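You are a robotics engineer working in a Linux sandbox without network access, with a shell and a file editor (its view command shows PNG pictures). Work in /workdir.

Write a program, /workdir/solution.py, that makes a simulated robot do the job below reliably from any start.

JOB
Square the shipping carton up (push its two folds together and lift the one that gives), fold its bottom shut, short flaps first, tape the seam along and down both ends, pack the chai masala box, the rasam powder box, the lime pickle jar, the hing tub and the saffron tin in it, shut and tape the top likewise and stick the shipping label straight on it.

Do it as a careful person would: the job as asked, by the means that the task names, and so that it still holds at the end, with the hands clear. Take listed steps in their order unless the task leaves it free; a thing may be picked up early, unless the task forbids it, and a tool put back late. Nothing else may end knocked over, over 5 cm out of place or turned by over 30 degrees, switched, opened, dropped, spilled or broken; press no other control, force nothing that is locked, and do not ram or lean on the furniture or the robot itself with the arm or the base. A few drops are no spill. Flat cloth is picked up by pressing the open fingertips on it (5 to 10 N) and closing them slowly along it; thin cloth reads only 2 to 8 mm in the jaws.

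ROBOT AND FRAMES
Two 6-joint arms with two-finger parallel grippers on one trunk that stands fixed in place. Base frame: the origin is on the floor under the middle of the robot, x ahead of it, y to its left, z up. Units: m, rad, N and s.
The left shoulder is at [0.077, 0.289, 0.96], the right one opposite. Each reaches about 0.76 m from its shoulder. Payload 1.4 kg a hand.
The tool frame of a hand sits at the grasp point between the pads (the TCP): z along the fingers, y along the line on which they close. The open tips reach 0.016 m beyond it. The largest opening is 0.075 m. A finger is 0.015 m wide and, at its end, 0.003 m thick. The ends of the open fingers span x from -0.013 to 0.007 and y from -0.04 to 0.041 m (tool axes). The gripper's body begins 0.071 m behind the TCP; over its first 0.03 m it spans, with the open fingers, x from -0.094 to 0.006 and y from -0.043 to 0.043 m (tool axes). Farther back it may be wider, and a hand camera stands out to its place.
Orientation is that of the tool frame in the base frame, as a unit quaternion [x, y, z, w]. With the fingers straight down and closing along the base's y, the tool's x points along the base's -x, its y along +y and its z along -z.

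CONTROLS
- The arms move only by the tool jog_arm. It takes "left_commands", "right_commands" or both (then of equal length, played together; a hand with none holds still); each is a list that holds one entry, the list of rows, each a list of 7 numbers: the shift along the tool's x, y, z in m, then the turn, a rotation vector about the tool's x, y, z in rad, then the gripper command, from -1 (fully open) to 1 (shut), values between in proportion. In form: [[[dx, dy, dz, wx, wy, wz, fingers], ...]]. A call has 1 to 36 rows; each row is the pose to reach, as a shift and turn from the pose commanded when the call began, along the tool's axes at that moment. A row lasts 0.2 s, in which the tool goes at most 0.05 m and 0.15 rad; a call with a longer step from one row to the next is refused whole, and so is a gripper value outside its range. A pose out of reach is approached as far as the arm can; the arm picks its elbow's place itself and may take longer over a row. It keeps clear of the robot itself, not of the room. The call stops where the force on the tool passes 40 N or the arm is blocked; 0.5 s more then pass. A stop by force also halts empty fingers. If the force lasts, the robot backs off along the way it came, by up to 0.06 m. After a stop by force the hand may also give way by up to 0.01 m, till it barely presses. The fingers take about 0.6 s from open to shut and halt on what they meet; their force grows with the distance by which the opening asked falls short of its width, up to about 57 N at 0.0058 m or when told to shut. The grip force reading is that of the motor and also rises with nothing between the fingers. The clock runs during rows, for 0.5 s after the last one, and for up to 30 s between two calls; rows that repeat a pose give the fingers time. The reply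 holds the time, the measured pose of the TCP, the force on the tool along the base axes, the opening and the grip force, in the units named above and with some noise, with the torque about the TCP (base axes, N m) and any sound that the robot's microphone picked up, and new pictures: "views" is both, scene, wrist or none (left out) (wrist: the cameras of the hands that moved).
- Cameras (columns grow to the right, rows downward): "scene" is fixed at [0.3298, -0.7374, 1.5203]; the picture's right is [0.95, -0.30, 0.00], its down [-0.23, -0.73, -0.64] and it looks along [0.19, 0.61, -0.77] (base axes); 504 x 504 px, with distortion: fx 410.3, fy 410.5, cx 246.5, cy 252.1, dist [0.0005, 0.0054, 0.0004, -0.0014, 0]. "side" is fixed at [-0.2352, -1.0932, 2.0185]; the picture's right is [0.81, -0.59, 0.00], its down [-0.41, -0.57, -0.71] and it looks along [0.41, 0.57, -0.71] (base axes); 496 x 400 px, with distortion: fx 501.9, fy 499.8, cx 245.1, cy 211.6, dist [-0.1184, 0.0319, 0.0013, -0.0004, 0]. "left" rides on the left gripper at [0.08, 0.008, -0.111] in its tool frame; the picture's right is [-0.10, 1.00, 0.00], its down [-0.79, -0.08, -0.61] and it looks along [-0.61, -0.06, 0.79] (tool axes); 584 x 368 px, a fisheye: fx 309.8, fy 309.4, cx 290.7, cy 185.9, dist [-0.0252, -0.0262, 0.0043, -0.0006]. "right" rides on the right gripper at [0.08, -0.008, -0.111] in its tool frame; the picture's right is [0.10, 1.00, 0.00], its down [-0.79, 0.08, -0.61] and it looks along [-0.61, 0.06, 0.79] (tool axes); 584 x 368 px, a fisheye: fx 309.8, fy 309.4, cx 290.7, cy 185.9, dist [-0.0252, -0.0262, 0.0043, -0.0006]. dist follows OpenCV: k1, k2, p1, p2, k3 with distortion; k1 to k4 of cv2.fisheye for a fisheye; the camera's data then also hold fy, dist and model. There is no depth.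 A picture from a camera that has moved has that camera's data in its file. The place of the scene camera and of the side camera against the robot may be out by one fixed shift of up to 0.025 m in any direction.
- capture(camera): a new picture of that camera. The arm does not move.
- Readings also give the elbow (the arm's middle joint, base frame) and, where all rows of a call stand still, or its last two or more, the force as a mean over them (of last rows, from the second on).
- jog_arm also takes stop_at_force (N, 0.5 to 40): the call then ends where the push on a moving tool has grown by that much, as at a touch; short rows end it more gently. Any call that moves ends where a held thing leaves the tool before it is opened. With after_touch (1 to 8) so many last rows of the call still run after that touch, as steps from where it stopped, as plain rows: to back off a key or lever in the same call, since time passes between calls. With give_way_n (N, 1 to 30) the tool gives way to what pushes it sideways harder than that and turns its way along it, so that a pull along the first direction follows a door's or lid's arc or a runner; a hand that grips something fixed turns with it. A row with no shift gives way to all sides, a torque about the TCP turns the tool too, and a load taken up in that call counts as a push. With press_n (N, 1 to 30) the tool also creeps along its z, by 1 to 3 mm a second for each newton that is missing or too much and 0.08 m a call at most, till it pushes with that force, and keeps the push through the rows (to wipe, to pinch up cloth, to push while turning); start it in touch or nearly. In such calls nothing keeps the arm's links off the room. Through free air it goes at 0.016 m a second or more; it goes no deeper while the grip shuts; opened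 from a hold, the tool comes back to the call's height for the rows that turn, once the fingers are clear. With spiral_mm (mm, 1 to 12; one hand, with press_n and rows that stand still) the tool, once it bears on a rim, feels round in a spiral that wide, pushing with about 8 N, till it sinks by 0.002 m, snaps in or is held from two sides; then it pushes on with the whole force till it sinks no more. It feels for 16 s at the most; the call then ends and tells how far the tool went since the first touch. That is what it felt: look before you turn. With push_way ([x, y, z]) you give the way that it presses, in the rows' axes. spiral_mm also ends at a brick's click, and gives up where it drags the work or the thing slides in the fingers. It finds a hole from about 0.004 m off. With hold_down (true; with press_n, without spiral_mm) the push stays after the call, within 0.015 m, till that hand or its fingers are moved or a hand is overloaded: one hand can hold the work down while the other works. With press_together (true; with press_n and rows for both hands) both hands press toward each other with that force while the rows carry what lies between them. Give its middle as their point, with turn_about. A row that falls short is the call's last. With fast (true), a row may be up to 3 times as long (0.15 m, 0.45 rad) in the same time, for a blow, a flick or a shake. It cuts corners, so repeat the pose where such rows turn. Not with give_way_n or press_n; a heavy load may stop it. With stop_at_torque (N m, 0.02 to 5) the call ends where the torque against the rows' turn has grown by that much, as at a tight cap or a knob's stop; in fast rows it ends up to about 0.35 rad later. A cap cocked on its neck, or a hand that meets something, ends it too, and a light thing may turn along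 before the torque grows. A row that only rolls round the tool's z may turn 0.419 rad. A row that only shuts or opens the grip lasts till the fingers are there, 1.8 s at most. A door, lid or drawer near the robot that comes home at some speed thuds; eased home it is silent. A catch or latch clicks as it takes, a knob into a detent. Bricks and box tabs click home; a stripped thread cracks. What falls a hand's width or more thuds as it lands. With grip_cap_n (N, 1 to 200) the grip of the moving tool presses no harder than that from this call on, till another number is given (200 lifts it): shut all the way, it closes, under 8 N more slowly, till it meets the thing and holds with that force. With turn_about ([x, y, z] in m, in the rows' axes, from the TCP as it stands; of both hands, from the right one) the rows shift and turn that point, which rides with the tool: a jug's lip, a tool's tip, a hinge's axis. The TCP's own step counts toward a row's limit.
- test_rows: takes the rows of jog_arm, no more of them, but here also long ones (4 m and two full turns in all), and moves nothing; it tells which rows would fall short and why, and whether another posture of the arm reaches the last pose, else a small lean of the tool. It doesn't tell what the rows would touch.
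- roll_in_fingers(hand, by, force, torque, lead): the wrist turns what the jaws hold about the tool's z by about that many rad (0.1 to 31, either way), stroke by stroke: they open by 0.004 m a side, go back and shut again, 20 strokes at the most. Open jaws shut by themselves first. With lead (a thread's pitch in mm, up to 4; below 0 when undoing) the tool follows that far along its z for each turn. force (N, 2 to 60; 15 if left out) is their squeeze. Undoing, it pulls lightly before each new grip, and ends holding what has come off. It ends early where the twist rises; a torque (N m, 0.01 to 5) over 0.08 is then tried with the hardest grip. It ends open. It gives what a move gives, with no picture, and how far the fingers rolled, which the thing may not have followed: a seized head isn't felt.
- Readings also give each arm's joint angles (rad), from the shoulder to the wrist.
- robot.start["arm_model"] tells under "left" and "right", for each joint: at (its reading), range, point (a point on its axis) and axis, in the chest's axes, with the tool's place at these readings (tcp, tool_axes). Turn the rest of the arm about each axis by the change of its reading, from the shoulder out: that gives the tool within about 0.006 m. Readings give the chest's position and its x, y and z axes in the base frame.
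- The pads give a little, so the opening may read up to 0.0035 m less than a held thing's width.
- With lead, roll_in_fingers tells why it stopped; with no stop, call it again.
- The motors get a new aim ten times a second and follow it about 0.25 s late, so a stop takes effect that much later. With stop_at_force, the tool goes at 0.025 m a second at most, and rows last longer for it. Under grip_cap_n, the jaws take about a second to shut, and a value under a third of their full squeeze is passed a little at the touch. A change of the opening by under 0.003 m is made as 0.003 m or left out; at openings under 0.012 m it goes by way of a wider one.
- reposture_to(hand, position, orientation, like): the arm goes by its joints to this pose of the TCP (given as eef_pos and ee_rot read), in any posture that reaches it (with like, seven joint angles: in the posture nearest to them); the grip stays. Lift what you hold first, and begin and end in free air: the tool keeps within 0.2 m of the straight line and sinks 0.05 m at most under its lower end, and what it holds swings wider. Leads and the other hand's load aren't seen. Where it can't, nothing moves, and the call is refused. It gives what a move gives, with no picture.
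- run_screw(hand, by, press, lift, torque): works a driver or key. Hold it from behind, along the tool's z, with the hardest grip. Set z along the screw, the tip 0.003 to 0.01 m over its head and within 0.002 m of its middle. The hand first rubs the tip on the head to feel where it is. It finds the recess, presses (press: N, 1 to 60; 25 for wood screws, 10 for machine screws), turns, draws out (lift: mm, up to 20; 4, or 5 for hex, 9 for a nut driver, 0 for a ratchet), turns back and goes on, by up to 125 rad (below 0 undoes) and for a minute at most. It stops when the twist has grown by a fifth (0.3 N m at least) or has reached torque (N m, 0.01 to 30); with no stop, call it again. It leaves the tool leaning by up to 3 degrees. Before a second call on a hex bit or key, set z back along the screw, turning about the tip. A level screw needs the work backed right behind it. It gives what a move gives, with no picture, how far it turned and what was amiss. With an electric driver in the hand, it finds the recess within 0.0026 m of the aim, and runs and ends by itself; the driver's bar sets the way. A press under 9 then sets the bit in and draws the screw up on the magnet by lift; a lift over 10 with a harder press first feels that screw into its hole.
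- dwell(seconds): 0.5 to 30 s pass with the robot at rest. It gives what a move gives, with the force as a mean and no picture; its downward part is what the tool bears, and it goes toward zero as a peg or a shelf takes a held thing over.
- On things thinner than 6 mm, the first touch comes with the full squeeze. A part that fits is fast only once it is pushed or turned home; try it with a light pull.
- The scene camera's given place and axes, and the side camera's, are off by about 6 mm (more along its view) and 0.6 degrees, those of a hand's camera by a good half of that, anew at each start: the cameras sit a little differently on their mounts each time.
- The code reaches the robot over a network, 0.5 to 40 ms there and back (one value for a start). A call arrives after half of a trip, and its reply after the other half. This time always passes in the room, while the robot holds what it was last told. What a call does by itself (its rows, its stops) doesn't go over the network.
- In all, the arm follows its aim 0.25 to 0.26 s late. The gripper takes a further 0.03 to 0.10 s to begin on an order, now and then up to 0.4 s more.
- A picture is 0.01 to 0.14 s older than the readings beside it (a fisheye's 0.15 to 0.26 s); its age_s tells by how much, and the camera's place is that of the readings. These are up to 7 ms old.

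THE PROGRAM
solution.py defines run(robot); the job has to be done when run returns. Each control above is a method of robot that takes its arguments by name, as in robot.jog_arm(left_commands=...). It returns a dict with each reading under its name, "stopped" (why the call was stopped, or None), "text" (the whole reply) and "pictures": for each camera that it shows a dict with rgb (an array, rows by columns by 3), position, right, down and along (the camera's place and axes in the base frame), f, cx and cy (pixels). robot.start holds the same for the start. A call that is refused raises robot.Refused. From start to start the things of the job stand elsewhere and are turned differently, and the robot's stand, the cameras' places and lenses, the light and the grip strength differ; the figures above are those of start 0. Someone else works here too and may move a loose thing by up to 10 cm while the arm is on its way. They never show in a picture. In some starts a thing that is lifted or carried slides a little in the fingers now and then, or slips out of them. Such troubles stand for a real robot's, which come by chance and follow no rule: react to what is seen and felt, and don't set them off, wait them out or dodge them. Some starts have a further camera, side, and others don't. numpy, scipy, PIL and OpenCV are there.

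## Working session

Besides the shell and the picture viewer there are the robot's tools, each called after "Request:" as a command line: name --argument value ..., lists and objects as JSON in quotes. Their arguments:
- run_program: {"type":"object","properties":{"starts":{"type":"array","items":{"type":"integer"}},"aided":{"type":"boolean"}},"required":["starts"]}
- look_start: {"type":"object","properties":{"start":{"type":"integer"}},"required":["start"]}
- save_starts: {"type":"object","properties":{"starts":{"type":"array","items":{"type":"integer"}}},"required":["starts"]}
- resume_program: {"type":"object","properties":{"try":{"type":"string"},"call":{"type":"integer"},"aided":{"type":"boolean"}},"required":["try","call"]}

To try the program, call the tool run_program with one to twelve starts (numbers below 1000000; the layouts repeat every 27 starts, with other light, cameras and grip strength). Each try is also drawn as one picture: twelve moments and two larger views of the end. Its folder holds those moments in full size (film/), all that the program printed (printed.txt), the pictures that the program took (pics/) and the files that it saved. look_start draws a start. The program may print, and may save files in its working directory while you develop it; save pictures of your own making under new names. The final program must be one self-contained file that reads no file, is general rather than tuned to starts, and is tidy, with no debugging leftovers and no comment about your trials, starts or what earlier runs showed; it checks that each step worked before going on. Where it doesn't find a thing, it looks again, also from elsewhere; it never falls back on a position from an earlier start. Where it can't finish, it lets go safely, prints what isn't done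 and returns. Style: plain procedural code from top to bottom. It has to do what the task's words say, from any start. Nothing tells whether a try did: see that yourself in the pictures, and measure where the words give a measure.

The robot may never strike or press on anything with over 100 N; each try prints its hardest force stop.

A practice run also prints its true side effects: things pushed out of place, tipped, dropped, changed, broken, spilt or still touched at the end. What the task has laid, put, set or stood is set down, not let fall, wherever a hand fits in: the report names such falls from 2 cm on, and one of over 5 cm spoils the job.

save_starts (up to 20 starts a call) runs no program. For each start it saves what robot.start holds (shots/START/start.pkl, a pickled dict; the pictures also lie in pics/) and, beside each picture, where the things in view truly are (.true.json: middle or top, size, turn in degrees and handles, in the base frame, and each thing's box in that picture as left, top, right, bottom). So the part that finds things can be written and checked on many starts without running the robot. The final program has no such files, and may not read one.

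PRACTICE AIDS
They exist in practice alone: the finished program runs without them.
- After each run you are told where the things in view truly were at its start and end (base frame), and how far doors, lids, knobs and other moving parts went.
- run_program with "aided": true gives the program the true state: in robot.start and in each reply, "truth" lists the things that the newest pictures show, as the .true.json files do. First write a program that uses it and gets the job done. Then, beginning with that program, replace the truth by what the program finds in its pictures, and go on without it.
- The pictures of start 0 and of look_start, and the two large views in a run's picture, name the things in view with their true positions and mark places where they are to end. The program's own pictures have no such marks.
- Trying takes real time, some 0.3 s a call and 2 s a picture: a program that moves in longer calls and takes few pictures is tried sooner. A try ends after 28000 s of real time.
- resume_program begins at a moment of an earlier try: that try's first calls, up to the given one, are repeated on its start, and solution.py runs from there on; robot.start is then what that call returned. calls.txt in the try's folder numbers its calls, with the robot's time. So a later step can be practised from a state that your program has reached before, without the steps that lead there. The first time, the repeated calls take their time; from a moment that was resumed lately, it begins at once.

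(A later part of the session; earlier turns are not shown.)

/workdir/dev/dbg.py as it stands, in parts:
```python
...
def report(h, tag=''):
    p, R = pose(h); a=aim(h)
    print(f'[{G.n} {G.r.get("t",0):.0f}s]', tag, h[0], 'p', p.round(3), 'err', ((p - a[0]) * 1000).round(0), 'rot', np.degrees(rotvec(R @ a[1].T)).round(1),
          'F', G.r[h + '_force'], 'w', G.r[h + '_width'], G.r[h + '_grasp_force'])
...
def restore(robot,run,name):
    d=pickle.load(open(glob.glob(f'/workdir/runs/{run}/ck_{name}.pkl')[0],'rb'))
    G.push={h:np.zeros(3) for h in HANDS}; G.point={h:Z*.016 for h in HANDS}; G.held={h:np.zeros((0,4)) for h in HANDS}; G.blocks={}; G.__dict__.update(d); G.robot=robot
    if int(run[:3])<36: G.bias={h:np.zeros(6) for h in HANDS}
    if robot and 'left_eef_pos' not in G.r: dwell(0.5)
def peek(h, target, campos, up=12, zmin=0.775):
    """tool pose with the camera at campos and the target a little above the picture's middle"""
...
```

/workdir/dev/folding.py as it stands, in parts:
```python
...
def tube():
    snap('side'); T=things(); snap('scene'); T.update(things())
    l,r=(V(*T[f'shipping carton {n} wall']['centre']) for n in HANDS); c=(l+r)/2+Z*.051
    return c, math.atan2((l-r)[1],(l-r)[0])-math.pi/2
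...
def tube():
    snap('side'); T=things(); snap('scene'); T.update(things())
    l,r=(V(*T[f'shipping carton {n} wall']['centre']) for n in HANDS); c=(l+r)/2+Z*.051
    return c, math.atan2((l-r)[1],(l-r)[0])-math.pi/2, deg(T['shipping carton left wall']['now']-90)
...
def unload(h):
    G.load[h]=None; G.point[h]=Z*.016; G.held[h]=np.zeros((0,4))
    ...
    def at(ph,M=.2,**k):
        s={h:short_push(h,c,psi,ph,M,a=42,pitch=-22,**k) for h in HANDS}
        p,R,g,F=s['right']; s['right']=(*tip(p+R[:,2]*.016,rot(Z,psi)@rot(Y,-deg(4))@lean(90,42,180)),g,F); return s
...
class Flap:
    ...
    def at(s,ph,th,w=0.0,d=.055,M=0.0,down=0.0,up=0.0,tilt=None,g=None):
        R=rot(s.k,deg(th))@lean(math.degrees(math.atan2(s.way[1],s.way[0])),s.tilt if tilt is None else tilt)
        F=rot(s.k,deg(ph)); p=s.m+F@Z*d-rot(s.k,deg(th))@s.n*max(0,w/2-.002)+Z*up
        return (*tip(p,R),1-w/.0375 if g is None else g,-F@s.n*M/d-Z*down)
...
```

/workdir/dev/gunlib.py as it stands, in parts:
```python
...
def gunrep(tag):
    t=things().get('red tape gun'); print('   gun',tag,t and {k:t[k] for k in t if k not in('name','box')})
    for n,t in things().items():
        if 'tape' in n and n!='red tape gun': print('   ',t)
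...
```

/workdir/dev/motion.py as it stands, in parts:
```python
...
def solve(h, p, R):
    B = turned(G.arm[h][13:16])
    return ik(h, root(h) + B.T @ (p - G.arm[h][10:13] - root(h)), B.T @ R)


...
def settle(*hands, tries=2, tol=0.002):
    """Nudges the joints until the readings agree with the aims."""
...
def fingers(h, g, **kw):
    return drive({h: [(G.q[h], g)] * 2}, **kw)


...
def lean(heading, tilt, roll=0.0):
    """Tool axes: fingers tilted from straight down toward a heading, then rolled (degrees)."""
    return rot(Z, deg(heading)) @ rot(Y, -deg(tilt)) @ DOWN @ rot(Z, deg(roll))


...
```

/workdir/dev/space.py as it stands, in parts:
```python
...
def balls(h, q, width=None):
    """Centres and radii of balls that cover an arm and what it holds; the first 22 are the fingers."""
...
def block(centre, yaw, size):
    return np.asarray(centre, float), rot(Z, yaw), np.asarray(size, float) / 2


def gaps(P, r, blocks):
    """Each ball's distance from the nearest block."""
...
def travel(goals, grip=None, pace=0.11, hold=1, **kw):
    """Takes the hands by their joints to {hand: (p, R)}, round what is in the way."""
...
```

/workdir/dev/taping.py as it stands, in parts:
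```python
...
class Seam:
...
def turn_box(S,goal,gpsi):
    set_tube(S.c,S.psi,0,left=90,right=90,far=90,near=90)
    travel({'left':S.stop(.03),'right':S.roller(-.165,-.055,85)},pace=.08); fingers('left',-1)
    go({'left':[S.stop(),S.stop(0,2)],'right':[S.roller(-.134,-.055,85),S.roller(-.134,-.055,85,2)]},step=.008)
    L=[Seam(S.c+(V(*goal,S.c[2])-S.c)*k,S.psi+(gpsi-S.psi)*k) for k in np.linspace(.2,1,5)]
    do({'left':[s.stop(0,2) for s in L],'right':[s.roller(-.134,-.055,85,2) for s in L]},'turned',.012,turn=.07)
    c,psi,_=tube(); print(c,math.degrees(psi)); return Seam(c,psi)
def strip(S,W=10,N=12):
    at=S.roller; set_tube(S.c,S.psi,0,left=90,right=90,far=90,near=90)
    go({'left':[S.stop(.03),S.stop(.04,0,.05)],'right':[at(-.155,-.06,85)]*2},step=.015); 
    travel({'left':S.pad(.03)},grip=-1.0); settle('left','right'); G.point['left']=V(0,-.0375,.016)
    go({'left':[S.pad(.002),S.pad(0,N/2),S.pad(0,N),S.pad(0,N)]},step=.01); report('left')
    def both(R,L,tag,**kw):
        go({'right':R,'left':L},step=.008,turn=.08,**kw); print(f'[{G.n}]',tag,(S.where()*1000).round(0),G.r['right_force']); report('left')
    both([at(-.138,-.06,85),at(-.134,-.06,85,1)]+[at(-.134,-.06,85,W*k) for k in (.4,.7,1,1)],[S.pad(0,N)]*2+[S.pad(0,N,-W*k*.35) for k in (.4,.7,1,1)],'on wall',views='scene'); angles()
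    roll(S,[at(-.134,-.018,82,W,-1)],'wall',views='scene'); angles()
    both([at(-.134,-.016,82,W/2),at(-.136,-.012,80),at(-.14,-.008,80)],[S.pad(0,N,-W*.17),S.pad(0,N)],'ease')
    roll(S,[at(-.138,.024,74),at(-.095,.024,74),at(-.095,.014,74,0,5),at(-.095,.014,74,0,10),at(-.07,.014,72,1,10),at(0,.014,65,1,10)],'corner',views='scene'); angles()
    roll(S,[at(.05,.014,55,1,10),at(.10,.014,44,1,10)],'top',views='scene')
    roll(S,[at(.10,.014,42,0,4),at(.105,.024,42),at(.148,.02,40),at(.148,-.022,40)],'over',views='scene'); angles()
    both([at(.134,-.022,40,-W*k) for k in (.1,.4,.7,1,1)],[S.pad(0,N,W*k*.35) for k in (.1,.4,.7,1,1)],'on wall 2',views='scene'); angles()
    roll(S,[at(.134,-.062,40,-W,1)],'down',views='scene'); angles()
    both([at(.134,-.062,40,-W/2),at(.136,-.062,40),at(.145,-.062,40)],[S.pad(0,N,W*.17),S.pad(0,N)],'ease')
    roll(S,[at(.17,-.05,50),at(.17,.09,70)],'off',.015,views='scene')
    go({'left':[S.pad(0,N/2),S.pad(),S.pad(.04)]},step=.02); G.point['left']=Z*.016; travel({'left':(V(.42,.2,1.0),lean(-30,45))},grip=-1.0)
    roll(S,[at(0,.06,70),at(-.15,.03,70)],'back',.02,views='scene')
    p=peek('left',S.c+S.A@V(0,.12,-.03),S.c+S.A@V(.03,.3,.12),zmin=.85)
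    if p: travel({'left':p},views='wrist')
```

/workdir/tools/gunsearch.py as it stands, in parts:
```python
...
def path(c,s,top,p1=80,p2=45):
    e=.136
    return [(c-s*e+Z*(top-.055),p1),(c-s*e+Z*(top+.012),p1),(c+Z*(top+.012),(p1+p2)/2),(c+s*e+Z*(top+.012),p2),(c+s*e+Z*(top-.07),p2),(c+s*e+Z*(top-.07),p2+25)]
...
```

View /workdir/v/a.png

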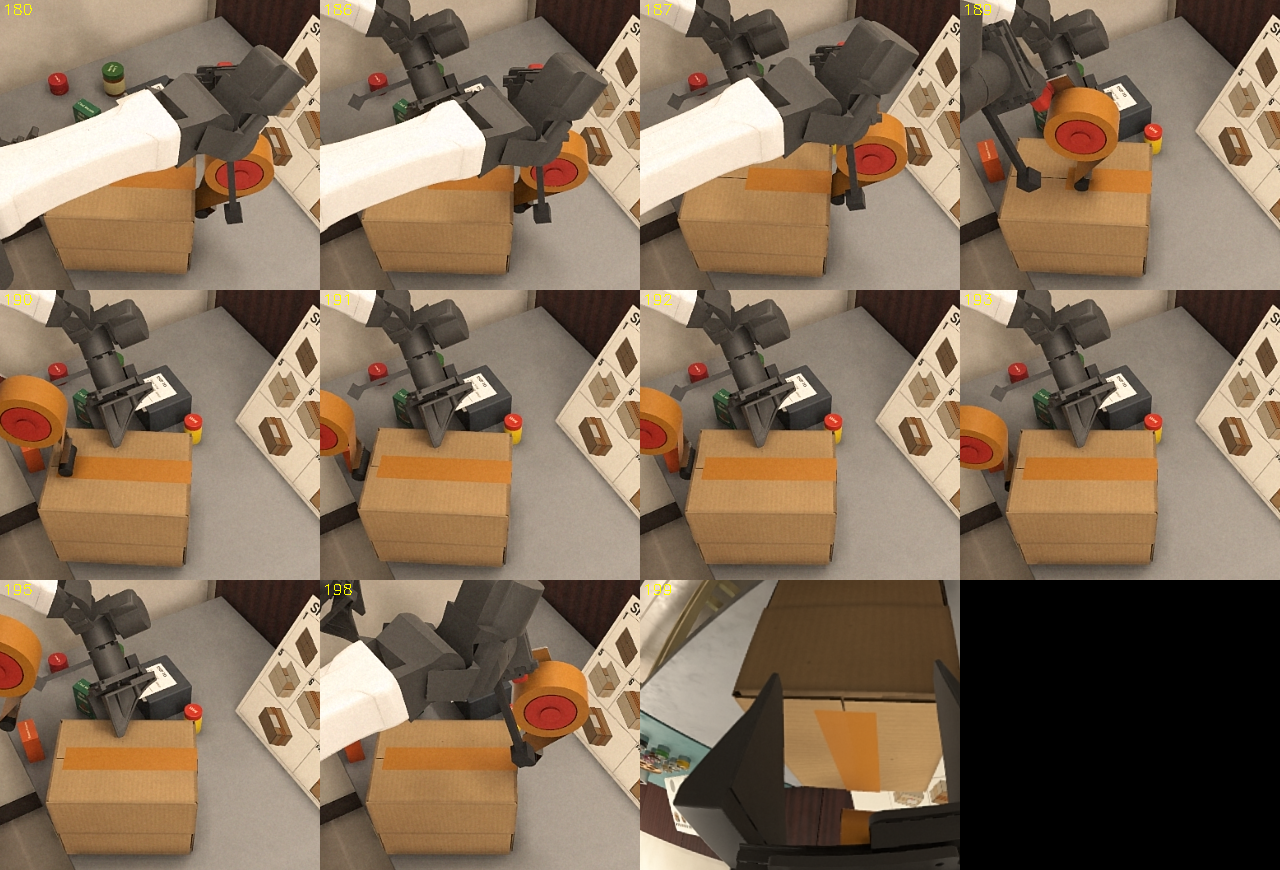

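```bash
cd /workdir
python3 - <<'E'
s=open('dev/taping.py').read()
s=s.replace("step=.01); report('left')\n    def both","step=.01); report('left'); pad=S.pad\n    c,psi,_=tube(); S=Seam(c,psi); at=S.roller; S.pad=pad; print(c,psi)\n    def both")
s=s.replace("at(.148,.02,40),at(.148,-.022,40)]","at(.148,.02,40,v=-.008),at(.148,-.03,40,v=-.008)]").replace("at(.134,-.022,40,-W*k)","at(.134,-.03,40,-W*k,v=-.008)").replace("at(.134,-.062,40,-W,1)","at(.134,-.065,40,-W,1,v=-.008)").replace("W=10,N=12","W=9,N=12")
s=s[:s.index("    p=peek('left'")]+"    return S\n"
s+='''def gun_down(o):
    h='right'; g=G.g
    travel({h:on(o,g,Z*.05)},pace=.08); settle(h)
    go({h:[on(o,g,Z*.004)]},step=.01); unload(h); go({h:[on(o,g)]*2}); fingers(h,-.3)
    go({h:[on(o,g,Z*.06)]},views='scene'); gunrep('put'); G.blocks['gun']=block(o[0],math.atan2(o[1][1,0],o[1][0,0]),(.307,.125,.058))
'''
open('dev/taping.py','w').write(s)
E
cat > tools/s1.py <<'E'
import sys,pickle; sys.path.insert(0,'/workdir/dev')
from taping import *
restore(None,'056_start5','turned'); unload('right')
for k in list(G.blocks):
    if k not in('table','wall','stand'): G.blocks.pop(k)
G.grip={h:-.6 for h in HANDS}
A=np.eye(3)
for cx,cy in ((.44,-.14),(.46,-.1),(.46,-.18)):
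 for far,low,ext in ((.087,.136,((-.087,.087),(-.136,.055))),(.055,.087,((-.136,.055),(-.087,.087)))):
  for h in HANDS:
    res=[]
    for a in (25,35,45,55):
      for dl in (-15,0,15,30):
        for roll in (0,180,90,-90):
          ms,rs,lo=[],[],[]
          for th in (0,30,60,90):
            c=V(cx,cy,TABLE+far*math.sin(deg(th))+low*math.cos(deg(th))+(.02 if 0<th<90 else 0)); B=rot(Y,deg(th)); s=SIDE[h]
            p,R=tip(c+V(0,s*.126,0),B@rot(Y,deg(dl-90))@lean(-90*s,a,roll))
            q,m=solve(h,p,R); ms.append(m)
            if m<0: break
            P,r=balls(h,q); e=np.array(ext); bx=(c+B@V(e[0].mean(),0,e[1].mean()),B,V(np.ptp(e[0])/2,.122,np.ptp(e[1])/2))
            rs.append(min(gaps(P[22:],r[22:],[bx]).min(),gaps(P,r,G.blocks.values()).min(),np.delete(gaps(P[:22],r[:22],[bx]),[0,1,2,3,11,12,13,14]).min()*3)); lo.append((P[:,2]-r).min())
          if min(ms)>0: res.append(tuple(float(round(x,3)) for x in (min(min(ms)/10,min(rs)),min(ms),min(rs),min(lo),a,dl,roll)))
    print(cx,cy,low,h,*sorted(res)[::-1][:3])
E
python3 tools/s1.py
```

```text
0.44 -0.14 0.136 left (0.042, 0.482, 0.042, 0.789, 55.0, 30.0, -90.0) (0.034, 0.341, 0.042, 0.794, 55.0, 15.0, -90.0) (0.032, 0.486, 0.032, 0.807, 55.0, 30.0, 0.0)
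0.44 -0.14 0.136 right (0.025, 0.254, 0.046, 0.813, 35.0, 15.0, 180.0) (0.021, 0.211, 0.053, 0.808, 45.0, 15.0, 180.0) (0.017, 0.173, 0.018, 0.816, 45.0, 15.0, 0.0)
0.44 -0.14 0.087 left (0.028, 0.312, 0.028, 0.775, 55.0, 30.0, 0.0) (0.017, 0.482, 0.017, 0.757, 55.0, 30.0, -90.0) (0.011, 0.213, 0.011, 0.77, 45.0, 30.0, -90.0)
0.44 -0.14 0.087 right (0.02, 0.286, 0.02, 0.776, 45.0, 15.0, 180.0) (0.017, 0.186, 0.017, 0.757, 55.0, 15.0, 180.0) (0.01, 0.157, 0.01, 0.75, 45.0, 15.0, 90.0)
0.46 -0.1 0.136 left (0.036, 0.36, 0.042, 0.794, 55.0, 15.0, -90.0) (0.032, 0.37, 0.032, 0.807, 55.0, 30.0, 0.0) (0.027, 0.268, 0.042, 0.789, 55.0, 30.0, -90.0)
0.46 -0.1 0.136 right (0.026, 0.265, 0.053, 0.808, 45.0, 15.0, 180.0) (0.022, 0.22, 0.046, 0.813, 35.0, 15.0, 180.0) (0.022, 0.219, 0.049, 0.789, 55.0, 15.0, 180.0)
0.46 -0.1 0.087 left (0.028, 0.326, 0.028, 0.775, 55.0, 30.0, 0.0) (0.017, 0.328, 0.017, 0.757, 55.0, 30.0, -90.0) (0.01, 0.179, 0.01, 0.75, 45.0, 15.0, -90.0)
0.46 -0.1 0.087 right (0.019, 0.186, 0.02, 0.776, 45.0, 15.0, 180.0) (0.017, 0.285, 0.017, 0.757, 55.0, 15.0, 180.0) (0.01, 0.186, 0.01, 0.75, 45.0, 15.0, 90.0)
0.46 -0.18 0.136 left (0.042, 0.429, 0.042, 0.794, 55.0, 15.0, -90.0) (0.032, 0.494, 0.032, 0.807, 55.0, 30.0, 0.0) (0.032, 0.316, 0.042, 0.789, 55.0, 30.0, -90.0)
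0.46 -0.18 0.136 right (0.014, 0.14, 0.041, 0.815, 25.0, 15.0, 180.0) (0.009, 0.092, 0.046, 0.813, 35.0, 15.0, 180.0) (0.002, 0.023, 0.053, 0.808, 45.0, 15.0, 180.0)
0.46 -0.18 0.087 left (0.028, 0.425, 0.028, 0.775, 55.0, 30.0, 0.0) (0.017, 0.308, 0.017, 0.757, 55.0, 30.0, -90.0) (0.01, 0.299, 0.01, 0.75, 45.0, 15.0, -90.0)
0.46 -0.18 0.087 right (0.009, 0.093, 0.02, 0.776, 45.0, 15.0, 180.0) (-0.0, 0.171, -0.0, 0.781, 35.0, 15.0, 180.0) (-0.005, 0.102, -0.005, 0.783, 25.0, 15.0, 180.0)
```

```bash
cd /workdir && ls dev tools && wc -l dev/*.py && cat solution.py
```

```text
dev:
__pycache__
calib.py
dbg.py
folding.py
geo.py
gunlib.py
motion.py
space.py
taping.py
tipping.py
vision.py

tools:
crop.py
design.py
drawballs.py
earsearch.py
errmodel.py
gunsearch.py
jl.py
last.sh
mont.py
ortho.py
p.sh
pl.sh
plan.py
plan2.py
pnp.py
s1.py
t.py
test_adj.py
test_flat.py
tipsearch.py
up.py
   53 dev/calib.py
   40 dev/dbg.py
  236 dev/folding.py
  134 dev/geo.py
   25 dev/gunlib.py
  253 dev/motion.py
  115 dev/space.py
   56 dev/taping.py
   48 dev/tipping.py
  192 dev/vision.py
 1152 total
import sys; sys.path.insert(0, '/workdir/dev')
from taping import *
def run(robot):
    restore(robot,'058_start5','turned'); S=Seam(*G.box); gunfix(); carry_gun('right',G.g,.36)
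    strip(S); ckpt('taped')
```

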